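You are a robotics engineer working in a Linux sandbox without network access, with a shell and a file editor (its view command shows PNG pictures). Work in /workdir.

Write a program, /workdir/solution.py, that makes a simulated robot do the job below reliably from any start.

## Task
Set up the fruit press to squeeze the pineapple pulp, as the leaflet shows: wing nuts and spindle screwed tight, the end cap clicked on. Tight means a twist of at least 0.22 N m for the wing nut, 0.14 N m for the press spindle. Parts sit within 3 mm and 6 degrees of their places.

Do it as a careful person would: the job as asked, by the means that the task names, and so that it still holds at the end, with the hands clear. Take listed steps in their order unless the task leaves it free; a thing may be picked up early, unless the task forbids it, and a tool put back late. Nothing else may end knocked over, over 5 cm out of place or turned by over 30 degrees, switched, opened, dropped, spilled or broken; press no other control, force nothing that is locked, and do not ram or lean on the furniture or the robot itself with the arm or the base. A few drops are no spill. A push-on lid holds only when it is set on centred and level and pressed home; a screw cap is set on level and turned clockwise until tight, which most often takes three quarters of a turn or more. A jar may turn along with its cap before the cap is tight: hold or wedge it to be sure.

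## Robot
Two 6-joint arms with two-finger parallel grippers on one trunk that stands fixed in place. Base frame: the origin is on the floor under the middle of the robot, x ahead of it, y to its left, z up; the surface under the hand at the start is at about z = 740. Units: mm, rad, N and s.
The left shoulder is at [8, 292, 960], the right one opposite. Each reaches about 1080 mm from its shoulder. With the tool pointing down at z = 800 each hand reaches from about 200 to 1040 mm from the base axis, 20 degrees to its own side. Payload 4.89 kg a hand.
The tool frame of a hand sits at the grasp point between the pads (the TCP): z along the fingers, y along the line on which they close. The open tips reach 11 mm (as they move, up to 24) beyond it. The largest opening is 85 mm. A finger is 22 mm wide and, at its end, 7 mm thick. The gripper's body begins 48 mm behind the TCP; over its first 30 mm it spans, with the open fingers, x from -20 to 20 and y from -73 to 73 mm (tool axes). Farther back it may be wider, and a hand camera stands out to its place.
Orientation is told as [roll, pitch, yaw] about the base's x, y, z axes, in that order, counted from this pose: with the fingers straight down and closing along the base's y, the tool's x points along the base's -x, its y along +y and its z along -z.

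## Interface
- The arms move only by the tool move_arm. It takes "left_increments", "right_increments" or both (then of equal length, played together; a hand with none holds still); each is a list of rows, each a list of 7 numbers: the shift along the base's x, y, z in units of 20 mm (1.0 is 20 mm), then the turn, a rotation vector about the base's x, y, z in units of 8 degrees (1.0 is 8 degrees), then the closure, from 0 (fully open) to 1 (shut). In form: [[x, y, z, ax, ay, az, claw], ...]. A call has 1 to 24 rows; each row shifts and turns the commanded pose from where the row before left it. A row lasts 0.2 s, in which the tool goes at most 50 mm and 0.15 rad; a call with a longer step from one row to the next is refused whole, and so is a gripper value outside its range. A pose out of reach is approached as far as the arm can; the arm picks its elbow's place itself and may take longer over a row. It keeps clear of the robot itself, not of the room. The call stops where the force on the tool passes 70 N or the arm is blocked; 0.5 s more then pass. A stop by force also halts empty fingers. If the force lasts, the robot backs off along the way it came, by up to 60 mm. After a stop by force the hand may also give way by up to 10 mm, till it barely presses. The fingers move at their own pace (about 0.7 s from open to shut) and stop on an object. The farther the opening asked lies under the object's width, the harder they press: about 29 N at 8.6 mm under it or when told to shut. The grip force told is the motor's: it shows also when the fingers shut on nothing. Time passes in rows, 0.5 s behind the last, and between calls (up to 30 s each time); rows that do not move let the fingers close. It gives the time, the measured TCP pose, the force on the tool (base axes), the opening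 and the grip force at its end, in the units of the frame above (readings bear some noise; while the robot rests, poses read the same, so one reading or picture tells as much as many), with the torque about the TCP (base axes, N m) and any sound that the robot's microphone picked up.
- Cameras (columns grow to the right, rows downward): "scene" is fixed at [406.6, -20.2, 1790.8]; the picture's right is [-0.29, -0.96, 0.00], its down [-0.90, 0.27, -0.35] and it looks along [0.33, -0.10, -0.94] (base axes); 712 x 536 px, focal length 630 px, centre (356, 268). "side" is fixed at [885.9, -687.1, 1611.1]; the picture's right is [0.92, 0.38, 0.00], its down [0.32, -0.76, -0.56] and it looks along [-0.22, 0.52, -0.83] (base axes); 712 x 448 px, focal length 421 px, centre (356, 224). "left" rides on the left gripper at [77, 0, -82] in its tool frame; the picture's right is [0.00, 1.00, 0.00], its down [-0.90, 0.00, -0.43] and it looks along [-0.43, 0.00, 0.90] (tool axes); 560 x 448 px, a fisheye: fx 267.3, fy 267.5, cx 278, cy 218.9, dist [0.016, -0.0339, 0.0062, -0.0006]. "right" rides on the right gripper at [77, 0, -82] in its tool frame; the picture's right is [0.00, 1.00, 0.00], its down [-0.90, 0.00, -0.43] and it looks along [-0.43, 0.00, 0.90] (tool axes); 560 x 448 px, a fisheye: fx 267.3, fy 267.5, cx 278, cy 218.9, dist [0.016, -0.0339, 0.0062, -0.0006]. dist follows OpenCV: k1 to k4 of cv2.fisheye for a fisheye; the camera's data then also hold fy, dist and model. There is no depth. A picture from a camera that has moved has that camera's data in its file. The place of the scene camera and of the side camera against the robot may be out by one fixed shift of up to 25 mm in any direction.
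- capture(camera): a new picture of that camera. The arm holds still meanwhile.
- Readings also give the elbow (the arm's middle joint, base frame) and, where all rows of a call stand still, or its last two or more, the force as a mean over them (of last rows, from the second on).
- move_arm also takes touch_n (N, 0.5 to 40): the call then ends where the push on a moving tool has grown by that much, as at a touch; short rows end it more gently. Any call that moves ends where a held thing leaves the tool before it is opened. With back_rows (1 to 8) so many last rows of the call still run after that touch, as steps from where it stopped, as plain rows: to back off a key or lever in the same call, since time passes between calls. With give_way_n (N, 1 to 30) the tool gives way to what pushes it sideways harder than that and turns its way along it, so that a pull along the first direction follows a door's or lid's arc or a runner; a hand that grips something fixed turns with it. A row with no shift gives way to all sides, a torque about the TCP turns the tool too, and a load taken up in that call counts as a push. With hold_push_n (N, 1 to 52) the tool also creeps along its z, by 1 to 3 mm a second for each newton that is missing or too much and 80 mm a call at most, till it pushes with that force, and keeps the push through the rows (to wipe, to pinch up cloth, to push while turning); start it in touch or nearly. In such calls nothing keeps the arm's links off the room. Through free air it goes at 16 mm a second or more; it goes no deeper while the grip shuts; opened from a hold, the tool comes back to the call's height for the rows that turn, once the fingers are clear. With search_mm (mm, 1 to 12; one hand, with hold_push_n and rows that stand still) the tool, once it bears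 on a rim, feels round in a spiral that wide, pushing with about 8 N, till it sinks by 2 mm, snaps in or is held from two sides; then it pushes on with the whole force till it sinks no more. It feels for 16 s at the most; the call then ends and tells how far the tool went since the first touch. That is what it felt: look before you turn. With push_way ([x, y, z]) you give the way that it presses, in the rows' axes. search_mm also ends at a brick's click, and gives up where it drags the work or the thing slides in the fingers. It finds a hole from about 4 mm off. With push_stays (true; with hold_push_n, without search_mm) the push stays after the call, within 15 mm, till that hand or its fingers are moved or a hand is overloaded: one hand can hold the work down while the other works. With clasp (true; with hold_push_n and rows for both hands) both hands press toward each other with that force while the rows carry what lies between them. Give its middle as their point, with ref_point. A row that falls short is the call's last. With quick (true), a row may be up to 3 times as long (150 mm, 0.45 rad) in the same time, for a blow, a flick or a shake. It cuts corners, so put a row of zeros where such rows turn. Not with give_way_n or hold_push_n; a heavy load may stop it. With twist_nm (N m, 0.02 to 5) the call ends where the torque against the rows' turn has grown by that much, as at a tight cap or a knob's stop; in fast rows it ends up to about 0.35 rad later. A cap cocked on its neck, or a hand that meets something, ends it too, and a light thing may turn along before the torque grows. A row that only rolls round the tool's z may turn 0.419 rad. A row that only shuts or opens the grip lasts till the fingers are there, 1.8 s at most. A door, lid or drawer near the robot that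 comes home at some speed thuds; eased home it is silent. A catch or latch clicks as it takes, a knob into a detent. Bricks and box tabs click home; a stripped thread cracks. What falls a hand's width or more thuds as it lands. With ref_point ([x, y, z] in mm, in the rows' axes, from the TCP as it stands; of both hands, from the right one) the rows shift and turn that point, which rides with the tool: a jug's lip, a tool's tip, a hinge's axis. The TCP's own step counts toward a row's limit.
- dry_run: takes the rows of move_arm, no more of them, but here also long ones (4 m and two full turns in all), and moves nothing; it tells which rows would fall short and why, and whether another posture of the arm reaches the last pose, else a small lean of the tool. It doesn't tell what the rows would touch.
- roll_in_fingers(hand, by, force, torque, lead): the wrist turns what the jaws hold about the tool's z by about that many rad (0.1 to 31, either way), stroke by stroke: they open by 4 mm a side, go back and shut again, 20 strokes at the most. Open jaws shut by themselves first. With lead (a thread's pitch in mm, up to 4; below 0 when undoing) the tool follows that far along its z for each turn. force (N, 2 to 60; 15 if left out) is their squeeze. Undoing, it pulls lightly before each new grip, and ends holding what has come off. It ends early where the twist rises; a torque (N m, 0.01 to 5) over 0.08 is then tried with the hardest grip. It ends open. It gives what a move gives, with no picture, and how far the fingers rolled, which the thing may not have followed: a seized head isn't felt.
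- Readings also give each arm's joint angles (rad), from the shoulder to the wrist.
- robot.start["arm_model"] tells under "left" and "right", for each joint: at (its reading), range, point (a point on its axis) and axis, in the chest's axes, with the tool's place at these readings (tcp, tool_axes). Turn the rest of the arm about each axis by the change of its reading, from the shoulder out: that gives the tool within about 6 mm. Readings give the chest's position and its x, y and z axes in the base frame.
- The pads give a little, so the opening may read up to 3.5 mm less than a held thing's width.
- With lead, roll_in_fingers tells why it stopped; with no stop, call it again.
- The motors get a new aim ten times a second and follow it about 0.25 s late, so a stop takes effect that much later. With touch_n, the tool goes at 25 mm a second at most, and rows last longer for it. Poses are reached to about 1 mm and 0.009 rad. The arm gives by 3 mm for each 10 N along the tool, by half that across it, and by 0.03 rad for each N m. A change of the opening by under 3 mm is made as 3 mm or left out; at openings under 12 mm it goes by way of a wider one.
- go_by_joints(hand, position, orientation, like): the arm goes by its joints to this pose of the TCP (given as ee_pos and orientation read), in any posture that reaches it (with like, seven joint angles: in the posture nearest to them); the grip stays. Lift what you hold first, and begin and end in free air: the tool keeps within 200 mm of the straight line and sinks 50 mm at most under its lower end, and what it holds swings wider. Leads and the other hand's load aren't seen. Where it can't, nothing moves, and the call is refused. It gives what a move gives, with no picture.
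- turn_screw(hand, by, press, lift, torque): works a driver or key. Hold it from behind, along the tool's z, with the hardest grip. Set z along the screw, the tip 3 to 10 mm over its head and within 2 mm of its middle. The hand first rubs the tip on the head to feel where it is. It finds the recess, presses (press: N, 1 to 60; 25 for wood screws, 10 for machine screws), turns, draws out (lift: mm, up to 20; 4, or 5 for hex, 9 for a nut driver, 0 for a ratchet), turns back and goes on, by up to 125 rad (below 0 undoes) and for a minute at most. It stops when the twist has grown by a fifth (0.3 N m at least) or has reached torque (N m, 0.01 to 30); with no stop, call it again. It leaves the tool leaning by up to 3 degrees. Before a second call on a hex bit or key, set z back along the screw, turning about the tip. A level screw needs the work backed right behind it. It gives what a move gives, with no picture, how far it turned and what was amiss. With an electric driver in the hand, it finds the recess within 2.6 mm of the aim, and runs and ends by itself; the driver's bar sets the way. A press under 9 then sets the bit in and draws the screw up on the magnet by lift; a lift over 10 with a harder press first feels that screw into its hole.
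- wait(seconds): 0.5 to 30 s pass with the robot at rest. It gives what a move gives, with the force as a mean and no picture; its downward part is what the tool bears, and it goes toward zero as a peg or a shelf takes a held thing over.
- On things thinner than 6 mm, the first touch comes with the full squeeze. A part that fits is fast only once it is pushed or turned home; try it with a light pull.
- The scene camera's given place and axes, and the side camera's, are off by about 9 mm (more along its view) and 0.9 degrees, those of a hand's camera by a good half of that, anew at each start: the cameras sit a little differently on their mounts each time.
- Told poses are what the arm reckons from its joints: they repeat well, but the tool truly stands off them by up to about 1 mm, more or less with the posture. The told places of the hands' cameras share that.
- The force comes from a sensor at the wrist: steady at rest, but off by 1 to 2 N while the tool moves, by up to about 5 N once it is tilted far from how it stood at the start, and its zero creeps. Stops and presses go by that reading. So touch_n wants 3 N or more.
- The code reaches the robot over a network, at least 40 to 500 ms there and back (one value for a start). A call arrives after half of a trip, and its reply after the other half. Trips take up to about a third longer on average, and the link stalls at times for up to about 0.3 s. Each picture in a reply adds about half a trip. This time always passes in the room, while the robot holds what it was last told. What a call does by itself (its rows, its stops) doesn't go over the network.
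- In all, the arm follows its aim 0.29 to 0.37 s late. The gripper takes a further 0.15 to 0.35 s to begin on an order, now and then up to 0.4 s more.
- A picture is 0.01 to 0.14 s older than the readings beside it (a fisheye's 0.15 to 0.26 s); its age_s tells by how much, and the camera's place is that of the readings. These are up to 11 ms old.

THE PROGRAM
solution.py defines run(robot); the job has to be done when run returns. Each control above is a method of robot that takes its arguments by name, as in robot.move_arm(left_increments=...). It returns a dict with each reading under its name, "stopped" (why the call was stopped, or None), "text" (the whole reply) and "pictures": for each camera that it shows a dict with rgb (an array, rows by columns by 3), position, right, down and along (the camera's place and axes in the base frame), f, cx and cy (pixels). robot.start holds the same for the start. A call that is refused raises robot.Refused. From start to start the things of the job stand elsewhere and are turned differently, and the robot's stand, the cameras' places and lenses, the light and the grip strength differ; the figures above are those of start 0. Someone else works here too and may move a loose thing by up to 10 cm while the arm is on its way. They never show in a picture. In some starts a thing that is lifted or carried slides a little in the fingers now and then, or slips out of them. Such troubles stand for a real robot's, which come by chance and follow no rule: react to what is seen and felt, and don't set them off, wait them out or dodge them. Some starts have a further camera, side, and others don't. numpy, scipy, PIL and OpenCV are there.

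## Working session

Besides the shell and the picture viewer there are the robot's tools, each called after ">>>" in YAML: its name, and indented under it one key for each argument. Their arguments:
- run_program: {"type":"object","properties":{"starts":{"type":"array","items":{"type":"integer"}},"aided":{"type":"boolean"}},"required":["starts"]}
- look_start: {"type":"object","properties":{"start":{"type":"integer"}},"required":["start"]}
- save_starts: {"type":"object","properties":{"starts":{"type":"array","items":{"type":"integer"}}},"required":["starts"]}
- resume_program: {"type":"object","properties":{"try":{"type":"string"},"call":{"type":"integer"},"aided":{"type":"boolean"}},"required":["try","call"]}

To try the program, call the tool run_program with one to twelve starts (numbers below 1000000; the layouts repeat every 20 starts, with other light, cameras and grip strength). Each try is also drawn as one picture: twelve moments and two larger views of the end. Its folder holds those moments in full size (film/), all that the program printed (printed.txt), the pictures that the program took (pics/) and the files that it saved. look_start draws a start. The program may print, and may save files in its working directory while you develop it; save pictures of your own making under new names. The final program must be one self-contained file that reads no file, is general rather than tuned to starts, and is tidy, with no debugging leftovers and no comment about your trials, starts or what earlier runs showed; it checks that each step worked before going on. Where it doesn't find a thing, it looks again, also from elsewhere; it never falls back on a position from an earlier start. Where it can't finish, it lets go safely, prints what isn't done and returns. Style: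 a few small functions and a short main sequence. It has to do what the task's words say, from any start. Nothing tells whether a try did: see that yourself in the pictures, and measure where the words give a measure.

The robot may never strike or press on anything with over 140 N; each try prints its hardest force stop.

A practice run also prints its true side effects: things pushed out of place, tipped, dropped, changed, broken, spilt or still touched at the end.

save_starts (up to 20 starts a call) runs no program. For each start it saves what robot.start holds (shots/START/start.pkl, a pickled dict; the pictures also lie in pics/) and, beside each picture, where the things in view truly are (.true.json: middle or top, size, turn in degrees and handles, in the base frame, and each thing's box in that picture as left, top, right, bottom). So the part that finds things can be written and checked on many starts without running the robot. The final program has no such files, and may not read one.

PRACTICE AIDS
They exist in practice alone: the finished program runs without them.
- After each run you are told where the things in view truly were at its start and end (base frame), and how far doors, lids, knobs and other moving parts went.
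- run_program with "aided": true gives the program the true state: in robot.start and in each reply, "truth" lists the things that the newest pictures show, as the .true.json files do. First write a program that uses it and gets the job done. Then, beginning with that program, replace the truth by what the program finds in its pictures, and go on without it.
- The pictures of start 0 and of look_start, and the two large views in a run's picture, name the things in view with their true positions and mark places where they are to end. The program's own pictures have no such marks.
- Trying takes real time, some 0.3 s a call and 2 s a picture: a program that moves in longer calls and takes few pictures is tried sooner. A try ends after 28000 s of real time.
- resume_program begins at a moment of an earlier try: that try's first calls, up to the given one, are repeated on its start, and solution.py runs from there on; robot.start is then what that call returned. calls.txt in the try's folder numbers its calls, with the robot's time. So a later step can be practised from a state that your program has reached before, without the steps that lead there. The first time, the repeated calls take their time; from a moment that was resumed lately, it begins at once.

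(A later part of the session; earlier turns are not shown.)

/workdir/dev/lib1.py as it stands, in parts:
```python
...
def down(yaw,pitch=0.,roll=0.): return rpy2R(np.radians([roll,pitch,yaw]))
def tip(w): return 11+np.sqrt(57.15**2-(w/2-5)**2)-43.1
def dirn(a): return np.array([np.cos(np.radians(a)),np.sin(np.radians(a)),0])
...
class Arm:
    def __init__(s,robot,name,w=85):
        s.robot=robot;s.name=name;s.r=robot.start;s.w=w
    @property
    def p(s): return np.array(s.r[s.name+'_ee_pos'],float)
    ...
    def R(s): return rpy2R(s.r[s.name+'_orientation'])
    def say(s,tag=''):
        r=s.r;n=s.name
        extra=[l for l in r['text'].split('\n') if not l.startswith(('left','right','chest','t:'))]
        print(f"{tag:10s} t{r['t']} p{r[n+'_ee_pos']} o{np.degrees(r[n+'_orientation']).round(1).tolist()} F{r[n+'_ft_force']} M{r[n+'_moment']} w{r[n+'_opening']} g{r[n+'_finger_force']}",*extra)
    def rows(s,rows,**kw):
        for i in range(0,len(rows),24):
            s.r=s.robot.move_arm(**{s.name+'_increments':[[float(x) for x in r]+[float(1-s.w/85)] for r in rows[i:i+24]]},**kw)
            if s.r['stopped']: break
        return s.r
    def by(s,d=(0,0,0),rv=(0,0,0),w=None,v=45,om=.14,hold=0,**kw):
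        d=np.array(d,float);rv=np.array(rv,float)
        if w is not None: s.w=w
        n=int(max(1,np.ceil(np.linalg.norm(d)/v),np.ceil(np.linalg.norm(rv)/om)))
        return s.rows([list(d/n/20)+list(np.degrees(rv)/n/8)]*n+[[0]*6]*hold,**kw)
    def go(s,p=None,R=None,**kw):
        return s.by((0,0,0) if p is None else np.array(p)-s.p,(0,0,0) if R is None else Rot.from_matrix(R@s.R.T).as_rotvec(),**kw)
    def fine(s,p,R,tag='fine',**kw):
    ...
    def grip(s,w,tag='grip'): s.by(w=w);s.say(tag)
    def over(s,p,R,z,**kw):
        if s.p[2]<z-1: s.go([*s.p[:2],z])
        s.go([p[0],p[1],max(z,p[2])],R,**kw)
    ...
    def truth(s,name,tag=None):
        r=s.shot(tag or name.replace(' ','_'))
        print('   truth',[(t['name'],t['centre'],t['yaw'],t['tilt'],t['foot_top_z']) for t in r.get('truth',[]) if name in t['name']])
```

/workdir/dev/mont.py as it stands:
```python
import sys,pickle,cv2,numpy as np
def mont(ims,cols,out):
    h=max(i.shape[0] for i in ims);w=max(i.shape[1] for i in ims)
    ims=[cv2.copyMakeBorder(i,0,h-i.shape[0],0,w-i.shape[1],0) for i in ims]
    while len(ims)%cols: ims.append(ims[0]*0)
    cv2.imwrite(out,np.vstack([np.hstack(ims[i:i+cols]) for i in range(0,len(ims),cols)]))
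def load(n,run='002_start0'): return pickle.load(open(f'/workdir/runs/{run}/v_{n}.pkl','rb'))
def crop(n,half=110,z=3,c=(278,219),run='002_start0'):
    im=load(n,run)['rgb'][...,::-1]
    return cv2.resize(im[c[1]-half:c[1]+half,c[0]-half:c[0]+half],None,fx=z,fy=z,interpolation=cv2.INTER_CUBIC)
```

View /tmp/a.png

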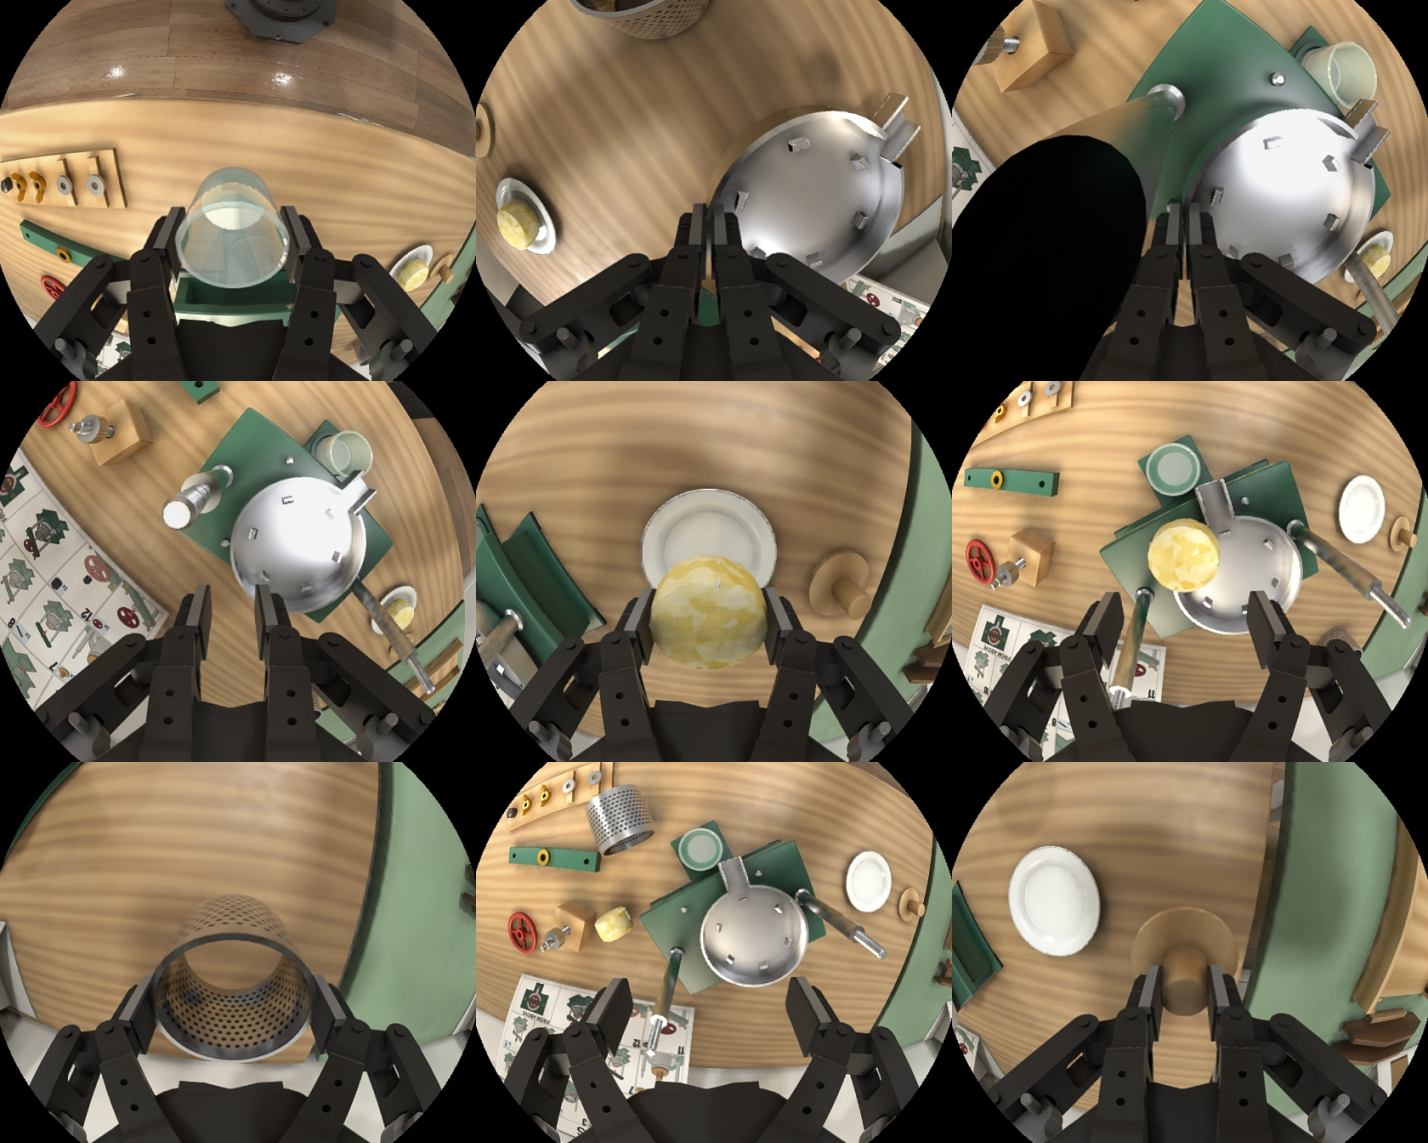

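```bash
cd /workdir/dev; python3 -c "
from mont import *
for n in 'pan_held pan_over pan_set pulp_held pulp_set'.split():
  d=load(n,'004_start0');print(n,d['p'],[(t['name'],t['centre'],t['yaw'],t['tilt']) for t in d['truth'] if t['name'].split()[-1] in('frame','glass')])
mont([cv2.imread('/workdir/runs/004_start0/film/'+n+'.png') for n in '03_46s 04_63s 05_74s 06_91s'.split()],2,'/tmp/a.png')
"
```

```text
pan_held [870.2  89.3 832.9] [('press frame', [684.0, -99.0, 858.0], -84.0, 0), ('juice glass', [612.0, -105.0, 771.0], -139.0, 0)]
pan_over [ 761.8 -138.9  854.2] [('press frame', [679.0, -107.0, 858.0], -80.0, 0), ('juice glass', [608.0, -119.0, 771.0], -135.0, 0)]
pan_set [ 761.5 -137.9  939. ] [('press frame', [679.0, -107.0, 858.0], -80.0, 0), ('juice glass', [608.0, -119.0, 771.0], -135.0, 0)]
pulp_held [652.4 175.2 831.3] [('press frame', [711.0, -75.0, 858.0], -58.0, 0), ('juice glass', [649.0, -113.0, 771.0], -112.0, 0)]
pulp_set [715.3 -94.7 943.1] [('press frame', [711.0, -75.0, 858.0], -58.0, 0), ('juice glass', [649.0, -113.0, 771.0], -112.0, 0)]
```

View /tmp/a.png

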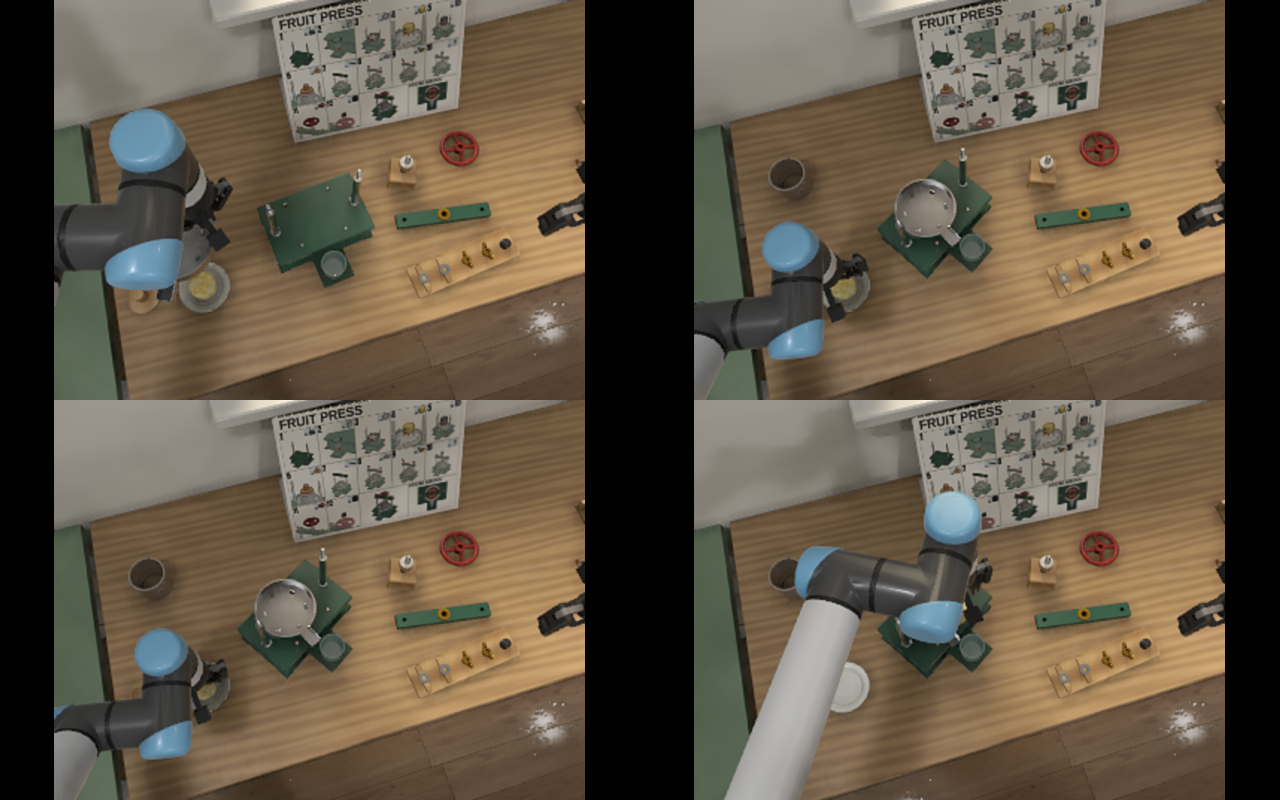

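```bash
cd /workdir
cat > dev/e4.py <<'E'
def run(robot):
    L=Arm(robot,'left');R=Arm(robot,'right')
    L.go([500,350,1050])
    ax=np.array([717.9,-94.3,0]);fy=-84.1;ex=dirn(fy);ey=dirn(fy+90)
    def pre(g,Rg): R.go(g+[0,0,10],Rg);R.go(g+[0,0,5],Rg);R.go(g,Rg,hold=1);R.say('pre')
    g=np.array([656.9,-378.9,765.5]);Rg=down(-98.8+180)
    R.over(g,Rg,900,w=55);pre(g,Rg);R.grip(20);R.by([0,0,60],hold=2);R.say()
    g=ax+[0,0,1007];Rg=down(fy+180);R.over(g,Rg,1030);pre(g,Rg);R.truth('crossbar','bar_over');R.by([0,0,-50],v=2.5,touch_n=5);R.say('touch');R.grip(50);R.by([0,0,70],hold=2);R.truth('crossbar','bar_set')
    b=np.array([544.5,-389.0,0]);bx=dirn(-84.3)
    for k,s in((-105.2,1),(-55.2,-1)):
        g=b+k*bx+[0,0,779];Rg=down(5.7)
        R.over(g,Rg,1030,w=40);pre(g,Rg);R.grip(12);R.by([0,0,60],hold=2);R.say();R.truth('washer',f'washer_held{s}')
        g=ax+90*s*ex+[0,0,1002];R.over(g,Rg,1020);pre(g,Rg);R.truth('washer',f'washer_over{s}');R.by([0,0,-25],v=1.5,touch_n=4);R.say('touch');R.grip(36);R.by([0,0,50],hold=2);R.truth('washer',f'washer_set{s}')
    g=b+[0,0,775.5];Rg=down(5.7)
    R.over(g,Rg,1030,w=34);pre(g,Rg);R.grip(5);R.by([0,0,60],hold=2);R.say();R.truth('nut','nut_held')
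    g=ax+90*ex+[0,0,1008];Rg=down(150);R.over(g,Rg,1025);pre(g,Rg);R.truth('nut','nut_over');R.by([0,0,-20],v=1.,touch_n=4);R.say('touch');R.truth('nut','nut_on')
    for k in range(6):
        R.by(rv=[0,0,-np.radians(45)],om=.2,hold_push_n=5,twist_nm=.25);R.say('turn')
        if R.r['stopped']:break
    R.truth('nut','nut_turned')
E
cat dev/lib1.py dev/e4.py > solution.py
```

```text
(no output)
```

>>> run_program:
  starts: [0]
  aided: true

```text
start 0: the program ran to its end; ended at 107 s after 73 calls; force stops 0; side effects: press nut0 is still touched; picture: runs/005_start0/film.png
truly, at the start (base frame, mm): press frame middle [684.0, -99.0, 858.0], turned -84.0 degrees; juice glass middle [500.0, -140.0, 765.0], turned -139.0 degrees; juice pan middle [939.0, 59.0, 753.0], turned 106.0 degrees; perforated sleeve middle [922.0, 236.0, 775.0], turned -169.0 degrees; pineapple pulp bundle middle [653.0, 175.0, 763.0], turned -93.0 degrees; wooden piston middle [670.0, 306.0, 763.0], turned 176.0 degrees; crossbar middle [656.0, -380.0, 752.0], turned -99.0 degrees; thick washer middle [533.0, -286.0, 758.0], turned -84.0 degrees; thick washer middle [538.0, -335.0, 758.0], turned -84.0 degrees; hand wheel middle [805.0, -484.0, 748.0], turned 174.0 degrees; wing nut middle [543.0, -390.0, 758.0], turned 6.0 degrees; wing nut middle [548.0, -440.0, 758.0], turned 6.0 degrees; press spindle middle [775.0, -323.0, 801.0], turned -113.0 degrees; end cap middle [553.0, -487.0, 757.0], turned -84.0 degrees; parts board middle [543.0, -385.0, 748.0], turned -84.0 degrees; small saucer middle [653.0, 175.0, 748.0], turned -93.0 degrees
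truly, at the end (base frame, mm): press frame middle [684.0, -99.0, 858.0], turned -84.0 degrees; juice glass middle [500.0, -140.0, 765.0], turned -139.0 degrees; juice pan middle [939.0, 59.0, 753.0], turned 106.0 degrees; perforated sleeve middle [922.0, 236.0, 775.0], turned -169.0 degrees; pineapple pulp bundle middle [653.0, 175.0, 763.0], turned -93.0 degrees; wooden piston middle [670.0, 306.0, 763.0], turned 176.0 degrees; crossbar middle [718.0, -96.0, 952.0], turned -84.0 degrees; thick washer middle [727.0, -184.0, 960.0], turned -84.0 degrees; thick washer middle [708.0, -5.0, 960.0], turned -85.0 degrees; hand wheel middle [805.0, -484.0, 748.0], turned 174.0 degrees; wing nut middle [726.0, -185.0, 980.0], turned -121.0 degrees; wing nut middle [548.0, -440.0, 758.0], turned 6.0 degrees; press spindle middle [775.0, -323.0, 801.0], turned -113.0 degrees; end cap middle [553.0, -487.0, 757.0], turned -84.0 degrees; spindle block middle [775.0, -323.0, 762.0], turned -113.0 degrees; leaflet middle [1020.0, -321.0, 873.0], turned -93.0 degrees
 981.0], -84.0, 0, [978.0, 983.0])]
touch      t71.8 p[709.0, -5.1, 981.4] o[0.0, 0.0, 5.7] F[-0.1, 0.3, 1.1] M[-0.03, -0.02, 0.02] w23.9 g29.3 stopped in row 17 (right hand): the force on the tool changed by as much as was asked; the commanded pose now lies on the row's line, as far along as the tool got
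grip       t73.2 p[709.0, -5.1, 981.4] o[0.0, 0.0, 5.7] F[0.0, 0.3, 1.1] M[-0.04, -0.01, 0.02] w35.6 g0.0
   truth [('thick washer', [727.0, -184.0, 960.0], -84.0, 0, [958.0, 962.0]), ('thick washer', [708.0, -5.0, 960.0], -85.0, 0, [958.0, 962.0])]
pre        t81.7 p[544.0, -388.2, 775.9] o[0.0, 0.0, 5.7] F[-0.2, 0.2, 0.8] M[-0.04, -0.04, 0.01] w35.6 g0.0
grip       t83.2 p[543.9, -388.2, 775.9] o[0.0, 0.0, 5.7] F[0.0, 0.4, 0.4] M[-0.05, -0.01, 0.02] w17.9 g29.3
           t84.8 p[544.4, -388.5, 836.1] o[0.0, 0.0, 5.7] F[-0.2, 0.2, -0.1] M[-0.03, -0.03, 0.0] w17.9 g29.3
   truth [('wing nut', [544.0, -389.0, 819.0], 6.0, 0, [808.0, 829.0]), ('wing nut', [548.0, -440.0, 758.0], 6.0, 0, [748.0, 769.0])]
pre        t94.1 p[727.6, -183.5, 1008.6] o[0.2, -0.4, 150.3] F[-0.1, 0.2, 0.3] M[-0.02, -0.02, 0.02] w17.9 g28.4
   truth [('wing nut', [728.0, -184.0, 991.0], 150.0, 0, [981.0, 1002.0]), ('wing nut', [548.0, -440.0, 758.0], 6.0, 0, [748.0, 769.0])]
touch      t96.7 p[727.3, -183.9, 1003.0] o[0.2, -0.4, 150.3] F[0.0, 0.5, 0.6] M[-0.12, 0.07, 0.03] w17.9 g28.9 stopped in row 9 (right hand): the force on the tool changed by as much as was asked; the commanded pose now lies on the row's line, as far along as the tool got
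   truth [('wing nut', [728.0, -184.0, 986.0], 150.0, 0, [975.0, 996.0]), ('wing nut', [548.0, -440.0, 758.0], 6.0, 0, [748.0, 769.0])]
turn       t98.7 p[727.1, -184.3, 1002.0] o[0.2, -0.2, 104.9] F[-4.3, -1.6, 4.7] M[-0.12, 0.18, 0.02] w17.9 g28.4
turn       t100.2 p[727.1, -184.1, 997.9] o[0.3, -0.1, 60.1] F[-3.7, 0.2, 2.9] M[-0.11, 0.01, 0.05] w17.9 g28.6
turn       t101.8 p[727.5, -184.6, 997.7] o[0.0, -0.3, 14.9] F[-1.8, -2.9, 2.5] M[-0.2, 0.06, 0.05] w17.9 g29.0
turn       t103.3 p[727.3, -185.2, 997.5] o[-0.2, -0.4, -30.1] F[-3.0, -5.1, 4.8] M[-0.06, 0.11, 0.05] w17.9 g28.9
turn       t104.9 p[726.8, -185.8, 997.4] o[-0.1, -0.3, -75.0] F[-3.4, -5.2, 5.0] M[-0.15, 0.15, 0.04] w17.9 g29.0
turn       t106.6 p[726.1, -185.7, 997.1] o[0.1, -0.4, -119.9] F[-6.4, -4.1, 5.4] M[-0.13, 0.14, 0.06] w17.9 g28.2
   truth [('wing nut', [726.0, -185.0, 980.0], -121.0, 0, [969.0, 990.0]), ('wing nut', [548.0, -440.0, 758.0], 6.0, 0, [748.0, 769.0])]
```

```bash
cd /workdir; cut -c1-300 runs/005_start0/printed.txt | head -26; tail -12 runs/005_start0/calls.txt
```

```text
pre        t8.5 p[656.8, -378.3, 766.1] o[0.0, 0.1, 81.2] F[0.1, -0.3, 0.5] M[0.05, 0.01, 0.02] w55.2 g0.1
grip       t10.1 p[657.2, -378.4, 766.1] o[0.1, 0.1, 81.2] F[-0.2, 0.5, 0.6] M[0.05, 0.04, 0.09] w32.0 g29.2
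           t11.6 p[656.9, -378.6, 825.8] o[-0.2, 0.1, 81.2] F[0.1, 0.1, -3.8] M[-0.02, 0.01, -0.02] w32.0 g28.4
pre        t18.8 p[718.2, -94.1, 1007.1] o[0.2, -0.2, 95.9] F[-0.2, 0.0, -3.4] M[0.0, -0.04, 0.01] w32.0 g28.5
   truth [('crossbar', [718.0, -96.0, 993.0], -84.0, 0, [980.0, 1006.0])]
touch      t23.5 p[718.0, -94.1, 965.7] o[0.2, -0.2, 95.9] F[-0.1, 0.4, -1.4] M[-0.1, -0.04, 0.0] w32.0 g29.2 stopped in row 20 (right hand): the force on the tool changed by as much as was asked; the commanded pose now lies on the row's line, as far along as the tool got
grip       t25.1 p[718.0, -94.1, 965.8] o[0.2, -0.2, 95.9] F[0.0, 0.3, 0.6] M[-0.03, 0.0, 0.02] w49.7 g0.0
   truth [('crossbar', [718.0, -96.0, 952.0], -84.0, 0, [940.0, 964.0])]
pre        t34.0 p[533.5, -283.5, 778.7] o[-0.3, -0.1, 5.7] F[-0.1, 0.0, 0.8] M[0.01, -0.03, 0.01] w39.6 g0.1
grip       t35.6 p[533.6, -283.5, 778.8] o[-0.1, 0.3, 5.7] F[0.3, 0.5, 0.7] M[-0.06, 0.03, 0.01] w23.9 g28.9
           t37.2 p[533.6, -283.4, 838.8] o[-0.1, 0.1, 5.7] F[0.0, 0.4, -0.1] M[-0.05, 0.0, 0.0] w23.9 g28.5
   truth [('thick washer', [533.0, -284.0, 819.0], -84.0, 1, [816.0, 821.0]), ('thick washer', [538.0, -335.0, 758.0], -84.0, 0, [756.0, 760.0])]
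pre        t43.9 p[727.6, -183.8, 1001.9] o[0.0, 0.0, 5.7] F[-0.5, 0.2, 0.5] M[-0.03, -0.08, 0.01] w23.9 g28.6
   truth [('thick washer', [727.0, -184.0, 982.0], -84.0, 1, [979.0, 984.0]), ('thick washer', [538.0, -335.0, 758.0], -84.0, 0, [756.0, 760.0])]
touch      t48.1 p[727.7, -184.0, 981.7] o[0.0, 0.0, 5.7] F[0.0, 0.2, 1.0] M[-0.02, -0.03, 0.03] w23.9 g29.2 stopped in row 17 (right hand): the force on the tool changed by as much as was asked; the commanded pose now lies on the row's line, as far along as the tool got
grip       t49.4 p[727.7, -184.0, 981.7] o[0.0, 0.0, 5.7] F[0.3, 0.3, 0.9] M[-0.04, 0.03, 0.01] w35.6 g0.1
   truth [('thick washer', [727.0, -184.0, 960.0], -84.0, 0, [958.0, 962.0]), ('thick washer', [538.0, -335.0, 758.0], -84.0, 0, [756.0, 760.0])]
pre        t57.2 p[538.9, -334.7, 778.7] o[0.0, 0.2, 5.7] F[-0.2, 0.1, 0.4] M[-0.02, -0.04, 0.01] w39.6 g0.0
grip       t58.6 p[538.9, -334.7, 778.8] o[-0.2, -0.3, 5.7] F[-0.4, 0.6, 1.2] M[-0.09, -0.1, 0.01] w23.9 g28.7
           t60.2 p[538.6, -334.7, 838.6] o[-0.1, -0.2, 5.7] F[-0.1, -0.1, -0.3] M[0.02, -0.02, 0.0] w23.9 g28.2
   truth [('thick washer', [727.0, -184.0, 960.0], -84.0, 0, [958.0, 962.0]), ('thick washer', [537.0, -335.0, 818.0], -84.0, 0, [816.0, 820.0])]
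pre        t67.7 p[708.7, -4.3, 1001.2] o[0.0, 0.0, 5.7] F[-0.4, 0.2, 0.7] M[-0.03, -0.07, 0.0] w23.9 g29.0
   truth [('thick washer', [727.0, -184.0, 960.0], -84.0, 0, [958.0, 962.0]), ('thick washer', [708.0, -5.0, 981.0], -84.0, 0, [978.0, 983.0])]
touch      t71.8 p[709.0, -5.1, 981.4] o[0.0, 0.0, 5.7] F[-0.1, 0.3, 1.1] M[-0.03, -0.02, 0.02] w23.9 g29.3 stopped in row 17 (right hand): the force on the tool changed by as much as was asked; the commanded pose now lies on the row's line, as far along as the tool got
grip       t73.2 p[709.0, -5.1, 981.4] o[0.0, 0.0, 5.7] F[0.0, 0.3, 1.1] M[-0.04, -0.01, 0.02] w35.6 g0.0
   truth [('thick washer', [727.0, -184.0, 960.0], -84.0, 0, [958.0, 962.0]), ('thick washer', [708.0, -5.0, 960.0], -85.0, 0, [958.0, 962.0])]
62 93.0 s move_arm
63 94.1 s move_arm
64 94.2 s capture
65 96.7 s move_arm
66 96.8 s capture
67 98.7 s move_arm
68 100.2 s move_arm
69 101.8 s move_arm
70 103.3 s move_arm
71 104.9 s move_arm
72 106.6 s move_arm
73 106.7 s capture
```

```bash
cd /workdir; cat > dev/e5.py <<'E'
def run(robot):
    R=Arm(robot,'right');R.r=robot.wait(seconds=.5);R.w=5
    c=np.array([727.2,-184.0,0]);z=997.
    for k in range(14):
        R.grip(52);R.go([c[0],c[1],z]);R.by(rv=[0,0,np.pi],om=.41);R.grip(5)
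        R.by([0,0,-.65],rv=[0,0,-np.pi],om=.3,twist_nm=.15);R.say('turn');z-=.65
        if k%3==2:R.truth('nut')
        if R.r['stopped']:break
    R.truth('nut','nut_tight')
    R.r=robot.wait(seconds=.5);R.say()
    for k in range(8):
        R.by(rv=[0,0,-np.radians(4)],hold=2);R.say('more')
        if R.r['right_moment'][2]>.4:break
E
cat dev/lib1.py dev/e5.py > solution.py
```

```text
(no output)
```

>>> resume_program:
  try: "005_start0"
  call: 73
  aided: true

```text
start 0: the program ran to its end; ended at 170 s after 37 calls; force stops 0; side effects: press nut0 is still touched; picture: runs/006_start0/film.png
truly, at the start (base frame, mm): press frame middle [684.0, -99.0, 858.0], turned -84.0 degrees; juice glass middle [500.0, -140.0, 765.0], turned -139.0 degrees; juice pan middle [939.0, 59.0, 753.0], turned 106.0 degrees; perforated sleeve middle [922.0, 236.0, 775.0], turned -169.0 degrees; pineapple pulp bundle middle [653.0, 175.0, 763.0], turned -93.0 degrees; wooden piston middle [670.0, 306.0, 763.0], turned 176.0 degrees; crossbar middle [656.0, -380.0, 752.0], turned -99.0 degrees; thick washer middle [533.0, -286.0, 758.0], turned -84.0 degrees; thick washer middle [538.0, -335.0, 758.0], turned -84.0 degrees; hand wheel middle [805.0, -484.0, 748.0], turned 174.0 degrees; wing nut middle [543.0, -390.0, 758.0], turned 6.0 degrees; wing nut middle [548.0, -440.0, 758.0], turned 6.0 degrees; press spindle middle [775.0, -323.0, 801.0], turned -113.0 degrees; end cap middle [553.0, -487.0, 757.0], turned -84.0 degrees; parts board middle [543.0, -385.0, 748.0], turned -84.0 degrees; small saucer middle [653.0, 175.0, 748.0], turned -93.0 degrees
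truly, at the end (base frame, mm): press frame middle [680.0, -103.0, 858.0], turned -87.0 degrees; juice glass middle [500.0, -140.0, 765.0], turned -139.0 degrees; juice pan middle [939.0, 59.0, 753.0], turned 106.0 degrees; perforated sleeve middle [922.0, 236.0, 775.0], turned -169.0 degrees; pineapple pulp bundle middle [653.0, 175.0, 763.0], turned -93.0 degrees; wooden piston middle [670.0, 306.0, 763.0], turned 176.0 degrees; crossbar middle [714.0, -102.0, 952.0], turned -87.0 degrees; thick washer middle [718.0, -191.0, 961.0], turned -87.0 degrees; thick washer middle [708.0, -12.0, 960.0], turned -83.0 degrees; hand wheel middle [805.0, -484.0, 748.0], turned 174.0 degrees; wing nut middle [718.0, -191.0, 978.0], turned -26.0 degrees; wing nut middle [548.0, -440.0, 758.0], turned 6.0 degrees; press spindle middle [775.0, -323.0, 801.0], turned -113.0 degrees; end cap middle [553.0, -487.0, 757.0], turned -84.0 degrees; spindle block middle [775.0, -323.0, 762.0], turned -113.0 degrees; leaflet middle [1020.0, -321.0, 873.0], turned -93.0 degrees
 o[0.2, -0.9, -119.9] F[-4.5, -14.3, 2.0] M[-0.34, 0.11, 0.04] w16.8 g28.9
grip       t130.2 p[727.0, -187.0, 995.0] o[0.2, -0.9, -119.9] F[0.0, 0.0, 0.5] M[0.0, 0.01, 0.01] w52.0 g0.0
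grip       t135.6 p[731.2, -180.1, 996.6] o[-0.2, -0.3, 60.2] F[6.8, -3.7, 1.9] M[-0.01, -0.09, 0.02] w41.6 g28.8
turn       t139.8 p[729.8, -183.3, 994.7] o[0.5, -1.0, -119.5] F[1.7, -13.7, 0.6] M[-0.19, 0.04, 0.07] w16.8 g29.1
   truth [('wing nut', [729.0, -185.0, 978.0], 84.0, 0, [968.0, 989.0]), ('wing nut', [548.0, -440.0, 758.0], 6.0, 0, [748.0, 769.0])]
grip       t141.9 p[729.9, -183.0, 994.6] o[0.5, -1.0, -119.5] F[-0.1, 0.0, 0.2] M[-0.01, -0.04, 0.02] w52.0 g0.0
grip       t146.8 p[729.5, -182.8, 996.2] o[-0.4, 0.1, 60.3] F[8.0, -9.0, 2.3] M[-0.13, -0.07, 0.07] w42.1 g29.3
turn       t149.8 p[729.6, -182.9, 994.9] o[0.7, -0.2, -119.5] F[10.5, -7.5, 1.8] M[-0.16, -0.06, 0.11] w16.8 g28.8
grip       t151.5 p[729.6, -183.0, 994.9] o[0.7, -0.2, -119.5] F[0.0, -0.1, 0.8] M[0.01, 0.01, 0.01] w52.0 g0.0
grip       t156.4 p[726.0, -182.5, 994.0] o[-0.2, -0.3, 60.3] F[8.2, -4.0, 1.8] M[-0.05, -0.03, 0.06] w16.8 g28.8
turn       t157.9 p[726.1, -187.3, 993.8] o[-0.6, -0.1, 23.4] F[-0.8, -2.3, -0.2] M[0.04, -0.03, 0.0] w16.8 g28.1 stopped in row 3 (right hand): the torque grew by the amount asked; the commanded pose is now the measured one
   truth [('wing nut', [718.0, -191.0, 978.0], 6.0, 0, [967.0, 988.0]), ('wing nut', [548.0, -440.0, 758.0], 6.0, 0, [748.0, 769.0])]
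           t159.2 p[726.2, -187.3, 993.8] o[-0.5, -0.1, 23.6] F[-0.9, -3.2, -1.1] M[0.12, 0.01, 0.04] w16.8 g28.8
more       t160.6 p[726.4, -187.8, 993.8] o[-0.6, -0.1, 19.6] F[-0.5, -3.8, -1.8] M[-0.02, 0.0, 0.07] w16.8 g28.4
more       t161.9 p[726.4, -188.2, 994.0] o[-0.6, -0.1, 15.7] F[0.8, -6.6, -2.1] M[0.1, -0.01, 0.11] w16.8 g28.5
more       t163.3 p[726.8, -188.8, 993.9] o[-0.7, -0.2, 11.6] F[0.9, -7.9, -1.7] M[0.07, -0.05, 0.12] w17.2 g29.2
more       t164.6 p[726.9, -189.3, 993.9] o[-0.9, -0.2, 7.9] F[1.2, -7.3, -1.7] M[-0.04, 0.03, 0.11] w17.2 g29.0
more       t166.0 p[726.9, -190.1, 993.9] o[-0.8, -0.3, 3.9] F[0.3, -10.4, -1.7] M[-0.11, 0.1, 0.14] w17.2 g29.0
more       t167.3 p[726.9, -190.3, 994.2] o[-1.0, -0.4, -0.4] F[1.5, -12.4, -1.5] M[-0.16, 0.05, 0.16] w17.2 g28.3
more       t168.7 p[727.0, -191.1, 994.0] o[-1.0, -0.4, -4.3] F[0.8, -13.4, 0.1] M[-0.17, 0.02, 0.16] w17.2 g28.1
more       t170.0 p[727.0, -191.6, 994.1] o[-0.9, -0.2, -8.4] F[0.3, -13.3, 0.4] M[-0.2, -0.1, 0.18] w17.2 g28.8
```

```bash
cd /workdir; ls runs; grep -v "^grip.*g0" runs/006*/printed.txt | cut -c1-250 | head -32; tail -1 runs/006*/calls.txt
```

```text
002_start0
003_start0
004_start0
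005_start0
006_start0
grip       t114.5 p[728.5, -181.9, 995.2] o[0.3, -0.3, 60.1] F[-2.8, 1.1, 0.7] M[0.06, 0.03, 0.01] w17.9 g28.8
turn       t118.3 p[727.6, -184.7, 994.6] o[0.1, -0.7, -120.0] F[-3.5, -7.1, 1.0] M[-0.15, 0.08, 0.05] w16.3 g29.1
grip       t125.1 p[729.4, -181.3, 995.8] o[0.0, -0.3, 60.3] F[3.1, 0.1, -0.1] M[-0.13, -0.03, 0.02] w16.3 g28.5
turn       t128.4 p[727.0, -187.2, 995.0] o[0.2, -0.9, -119.9] F[-4.5, -14.3, 2.0] M[-0.34, 0.11, 0.04] w16.8 g28.9
grip       t135.6 p[731.2, -180.1, 996.6] o[-0.2, -0.3, 60.2] F[6.8, -3.7, 1.9] M[-0.01, -0.09, 0.02] w41.6 g28.8
turn       t139.8 p[729.8, -183.3, 994.7] o[0.5, -1.0, -119.5] F[1.7, -13.7, 0.6] M[-0.19, 0.04, 0.07] w16.8 g29.1
   truth [('wing nut', [729.0, -185.0, 978.0], 84.0, 0, [968.0, 989.0]), ('wing nut', [548.0, -440.0, 758.0], 6.0, 0, [748.0, 769.0])]
grip       t146.8 p[729.5, -182.8, 996.2] o[-0.4, 0.1, 60.3] F[8.0, -9.0, 2.3] M[-0.13, -0.07, 0.07] w42.1 g29.3
turn       t149.8 p[729.6, -182.9, 994.9] o[0.7, -0.2, -119.5] F[10.5, -7.5, 1.8] M[-0.16, -0.06, 0.11] w16.8 g28.8
grip       t156.4 p[726.0, -182.5, 994.0] o[-0.2, -0.3, 60.3] F[8.2, -4.0, 1.8] M[-0.05, -0.03, 0.06] w16.8 g28.8
turn       t157.9 p[726.1, -187.3, 993.8] o[-0.6, -0.1, 23.4] F[-0.8, -2.3, -0.2] M[0.04, -0.03, 0.0] w16.8 g28.1 stopped in row 3 (right hand): the torque grew by the amount asked; the commanded pose is now the measured one
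   truth [('wing nut', [718.0, -191.0, 978.0], 6.0, 0, [967.0, 988.0]), ('wing nut', [548.0, -440.0, 758.0], 6.0, 0, [748.0, 769.0])]
           t159.2 p[726.2, -187.3, 993.8] o[-0.5, -0.1, 23.6] F[-0.9, -3.2, -1.1] M[0.12, 0.01, 0.04] w16.8 g28.8
more       t160.6 p[726.4, -187.8, 993.8] o[-0.6, -0.1, 19.6] F[-0.5, -3.8, -1.8] M[-0.02, 0.0, 0.07] w16.8 g28.4
more       t161.9 p[726.4, -188.2, 994.0] o[-0.6, -0.1, 15.7] F[0.8, -6.6, -2.1] M[0.1, -0.01, 0.11] w16.8 g28.5
more       t163.3 p[726.8, -188.8, 993.9] o[-0.7, -0.2, 11.6] F[0.9, -7.9, -1.7] M[0.07, -0.05, 0.12] w17.2 g29.2
more       t164.6 p[726.9, -189.3, 993.9] o[-0.9, -0.2, 7.9] F[1.2, -7.3, -1.7] M[-0.04, 0.03, 0.11] w17.2 g29.0
more       t166.0 p[726.9, -190.1, 993.9] o[-0.8, -0.3, 3.9] F[0.3, -10.4, -1.7] M[-0.11, 0.1, 0.14] w17.2 g29.0
more       t167.3 p[726.9, -190.3, 994.2] o[-1.0, -0.4, -0.4] F[1.5, -12.4, -1.5] M[-0.16, 0.05, 0.16] w17.2 g28.3
more       t168.7 p[727.0, -191.1, 994.0] o[-1.0, -0.4, -4.3] F[0.8, -13.4, 0.1] M[-0.17, 0.02, 0.16] w17.2 g28.1
more       t170.0 p[727.0, -191.6, 994.1] o[-0.9, -0.2, -8.4] F[0.3, -13.3, 0.4] M[-0.2, -0.1, 0.18] w17.2 g28.8
110 170.0 s move_arm
```

```bash
cd /workdir
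python3 - <<'E'
s=open('/workdir/dev/lib1.py').read()
s=s.replace("s.r=robot.start;s.w=w","s.r=robot.start;s.w=w;s.sync()\n    def sync(s): s.cp=s.p;s.cR=s.R")
s=s.replace("""        return s.rows([list(d/n/20)+list(np.degrees(rv)/n/8)]*n+[[0]*6]*hold,**kw)""","""        r=s.rows([list(d/n/20)+list(np.degrees(rv)/n/8)]*n+[[0]*6]*hold,**kw)
        s.cp=s.cp+d;s.cR=Rot.from_rotvec(rv).as_matrix()@s.cR
        if r['stopped'] or np.linalg.norm(s.cp-s.p)>8: s.sync()
        elif 'hold_push_n' in kw: s.cp[2]=s.p[2]
        return r""")
s=s.replace("np.array(p)-s.p,(0,0,0) if R is None else Rot.from_matrix(R@s.R.T)","np.array(p)-s.cp,(0,0,0) if R is None else Rot.from_matrix(R@s.cR.T)")
open('/workdir/dev/lib1.py','w').write(s)
E
cat > dev/e5.py <<'E'
def run(robot):
    R=Arm(robot,'right');R.r=robot.wait(seconds=.5);R.w=5
    R.grip(56);R.by([0,0,2],hold=1);R.say('free');R.sync()
    c=np.array([727.2,-184.0,0]);z=997.
    for k in range(20):
        R.by(w=56);R.go([c[0],c[1],z]);R.by(rv=[0,0,np.pi],om=.41);a0=R.p;R.grip(5);a=R.p
        R.by([0,0,-.62],rv=[0,0,-np.pi],om=.4,twist_nm=.15);R.say('turn');z-=.62
        c=(a+R.p)/2
        if k%4==3:R.truth('nut')
        if R.r['stopped']:break
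    R.truth('nut','nut_tight')
    R.r=robot.wait(seconds=.5);R.say()
    for k in range(12):
        if R.r['right_moment'][2]>.4:break
        R.by(rv=[0,0,-np.radians(4)],hold=2);R.say('more')
    R.grip(40);R.by([0,0,60],hold=2);R.truth('nut','nut_done');R.truth('frame')
    def pre(g,Rg): R.go(g+[0,0,10],Rg);R.go(g+[0,0,5],Rg);R.go(g,Rg,hold=1);R.say('pre')
    ax=np.array([717.9,-94.3,0])
    g=np.array([776.1,-321.9,836]);Rg=down(10)
    R.over(g,Rg,1040,w=50);pre(g,Rg);R.grip(15);R.by([0,0,70],hold=2);R.say();R.truth('spindle','spindle_held')
    g=ax+[0,0,1060];R.over(g,Rg,1085);pre(g,Rg);R.truth('spindle','spindle_over');R.by([0,0,-70],v=2.5,touch_n=4);R.say('touch');R.truth('spindle','spindle_in')
E
cat dev/lib1.py dev/e5.py > solution.py
```

```text
(no output)
```

>>> resume_program:
  try: "005_start0"
  call: 73
  aided: true

```text
start 0: the program ran to its end; ended at 255 s after 93 calls; force stops 0; side effects: press spindle is still touched; picture: runs/007_start0/film.png
truly, at the start (base frame, mm): press frame middle [684.0, -99.0, 858.0], turned -84.0 degrees; juice glass middle [500.0, -140.0, 765.0], turned -139.0 degrees; juice pan middle [939.0, 59.0, 753.0], turned 106.0 degrees; perforated sleeve middle [922.0, 236.0, 775.0], turned -169.0 degrees; pineapple pulp bundle middle [653.0, 175.0, 763.0], turned -93.0 degrees; wooden piston middle [670.0, 306.0, 763.0], turned 176.0 degrees; crossbar middle [656.0, -380.0, 752.0], turned -99.0 degrees; thick washer middle [533.0, -286.0, 758.0], turned -84.0 degrees; thick washer middle [538.0, -335.0, 758.0], turned -84.0 degrees; hand wheel middle [805.0, -484.0, 748.0], turned 174.0 degrees; wing nut middle [543.0, -390.0, 758.0], turned 6.0 degrees; wing nut middle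 [548.0, -440.0, 758.0], turned 6.0 degrees; press spindle middle [775.0, -323.0, 801.0], turned -113.0 degrees; end cap middle [553.0, -487.0, 757.0], turned -84.0 degrees; parts board middle [543.0, -385.0, 748.0], turned -84.0 degrees; small saucer middle [653.0, 175.0, 748.0], turned -93.0 degrees
truly, at the end (base frame, mm): press frame middle [684.0, -99.0, 858.0], turned -84.0 degrees; juice glass middle [500.0, -140.0, 765.0], turned -139.0 degrees; juice pan middle [939.0, 59.0, 753.0], turned 106.0 degrees; perforated sleeve middle [922.0, 236.0, 775.0], turned -169.0 degrees; pineapple pulp bundle middle [653.0, 175.0, 763.0], turned -93.0 degrees; wooden piston middle [670.0, 306.0, 763.0], turned 176.0 degrees; crossbar middle [718.0, -95.0, 952.0], turned -84.0 degrees; thick washer middle [727.0, -184.0, 960.0], turned -84.0 degrees; thick washer middle [707.0, -6.0, 960.0], turned -80.0 degrees; hand wheel middle [805.0, -484.0, 748.0], turned 174.0 degrees; wing nut middle [726.0, -185.0, 973.0], turned 43.0 degrees; wing nut middle [548.0, -440.0, 758.0], turned 6.0 degrees; press spindle middle [718.0, -95.0, 964.0], turned -115.0 degrees; end cap middle [553.0, -487.0, 757.0], turned -84.0 degrees; spindle block middle [775.0, -323.0, 762.0], turned -113.0 degrees; small saucer middle [653.0, 175.0, 748.0], turned -93.0 degrees
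.0, 983.0]), ('wing nut', [548.0, -440.0, 758.0], 6.0, 0, [748.0, 769.0])]
   truth [('wing nut', [726.0, -185.0, 973.0], 45.0, 0, [962.0, 983.0]), ('wing nut', [548.0, -440.0, 758.0], 6.0, 0, [748.0, 769.0])]
           t219.7 p[727.3, -184.5, 988.7] o[0.2, -0.3, 34.1] F[-0.4, -0.3, 0.7] M[0.06, -0.01, -0.06] w17.7 g28.6
more       t221.0 p[727.3, -184.6, 988.7] o[0.2, -0.3, 30.4] F[0.1, 0.1, 0.1] M[-0.09, -0.02, -0.04] w17.2 g28.9
more       t222.4 p[727.4, -184.6, 988.7] o[0.2, -0.3, 26.1] F[0.2, -0.4, -0.2] M[0.02, -0.08, -0.09] w16.8 g28.9
more       t223.7 p[727.4, -184.6, 988.7] o[0.1, -0.3, 22.5] F[0.2, -0.4, 0.8] M[0.03, 0.04, 0.1] w16.3 g29.0
more       t225.1 p[727.4, -184.7, 988.7] o[0.1, -0.3, 18.8] F[0.0, -1.0, 0.2] M[-0.05, -0.04, 0.26] w16.8 g28.3
more       t226.4 p[727.1, -184.8, 988.7] o[0.1, -0.3, 15.1] F[-0.8, -0.3, 0.2] M[-0.06, -0.01, 0.37] w17.2 g28.7
more       t227.8 p[726.6, -184.8, 988.6] o[0.1, -0.3, 11.4] F[-0.4, -0.3, -0.2] M[0.18, -0.08, 0.59] w17.9 g28.6
grip       t229.1 p[726.6, -184.8, 988.6] o[0.1, -0.3, 10.3] F[0.1, -0.4, 0.2] M[0.07, 0.01, 0.02] w40.0 g0.1
   truth [('wing nut', [726.0, -185.0, 973.0], 43.0, 0, [962.0, 983.0]), ('wing nut', [548.0, -440.0, 758.0], 6.0, 0, [748.0, 769.0])]
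   truth [('press frame', [684.0, -99.0, 858.0], -84.0, 0, [740.0, 976.0])]
pre        t236.4 p[775.9, -321.8, 835.9] o[-0.2, -0.1, 11.5] F[-0.4, -0.5, 0.3] M[0.08, -0.06, 0.03] w49.7 g0.0
grip       t238.2 p[775.9, -321.8, 836.0] o[-0.2, -0.1, 11.5] F[-0.2, -0.1, 0.9] M[0.05, -0.02, 0.02] w29.9 g29.0
           t239.8 p[775.6, -321.8, 905.7] o[-0.2, 0.0, 11.5] F[0.0, 0.0, -2.0] M[0.01, 0.0, 0.01] w29.9 g28.8
   truth [('press spindle', [775.0, -322.0, 871.0], -113.0, 1, [814.0, 927.0]), ('spindle block', [775.0, -323.0, 762.0], -113.0, 0, [740.0, 785.0])]
pre        t248.3 p[717.7, -94.1, 1060.5] o[-0.2, -0.1, 11.5] F[0.1, -0.3, -1.5] M[0.06, 0.01, 0.04] w29.9 g28.1
   truth [('press spindle', [717.0, -94.0, 1025.0], -113.0, 1, [969.0, 1082.0]), ('spindle block', [775.0, -323.0, 762.0], -113.0, 0, [740.0, 785.0])]
touch      t254.6 p[718.4, -95.2, 999.6] o[-0.2, 0.0, 11.5] F[-0.3, -0.7, -2.6] M[0.03, -0.02, 0.02] w29.9 g29.0 stopped in row 24 (right hand): the force on the tool changed by as much as was asked; the commanded pose now lies on the row's line, as far along as the tool got
   truth [('press spindle', [718.0, -95.0, 964.0], -115.0, 0, [908.0, 1020.0]), ('spindle block', [775.0, -323.0, 762.0], -113.0, 0, [740.0, 785.0])]
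```

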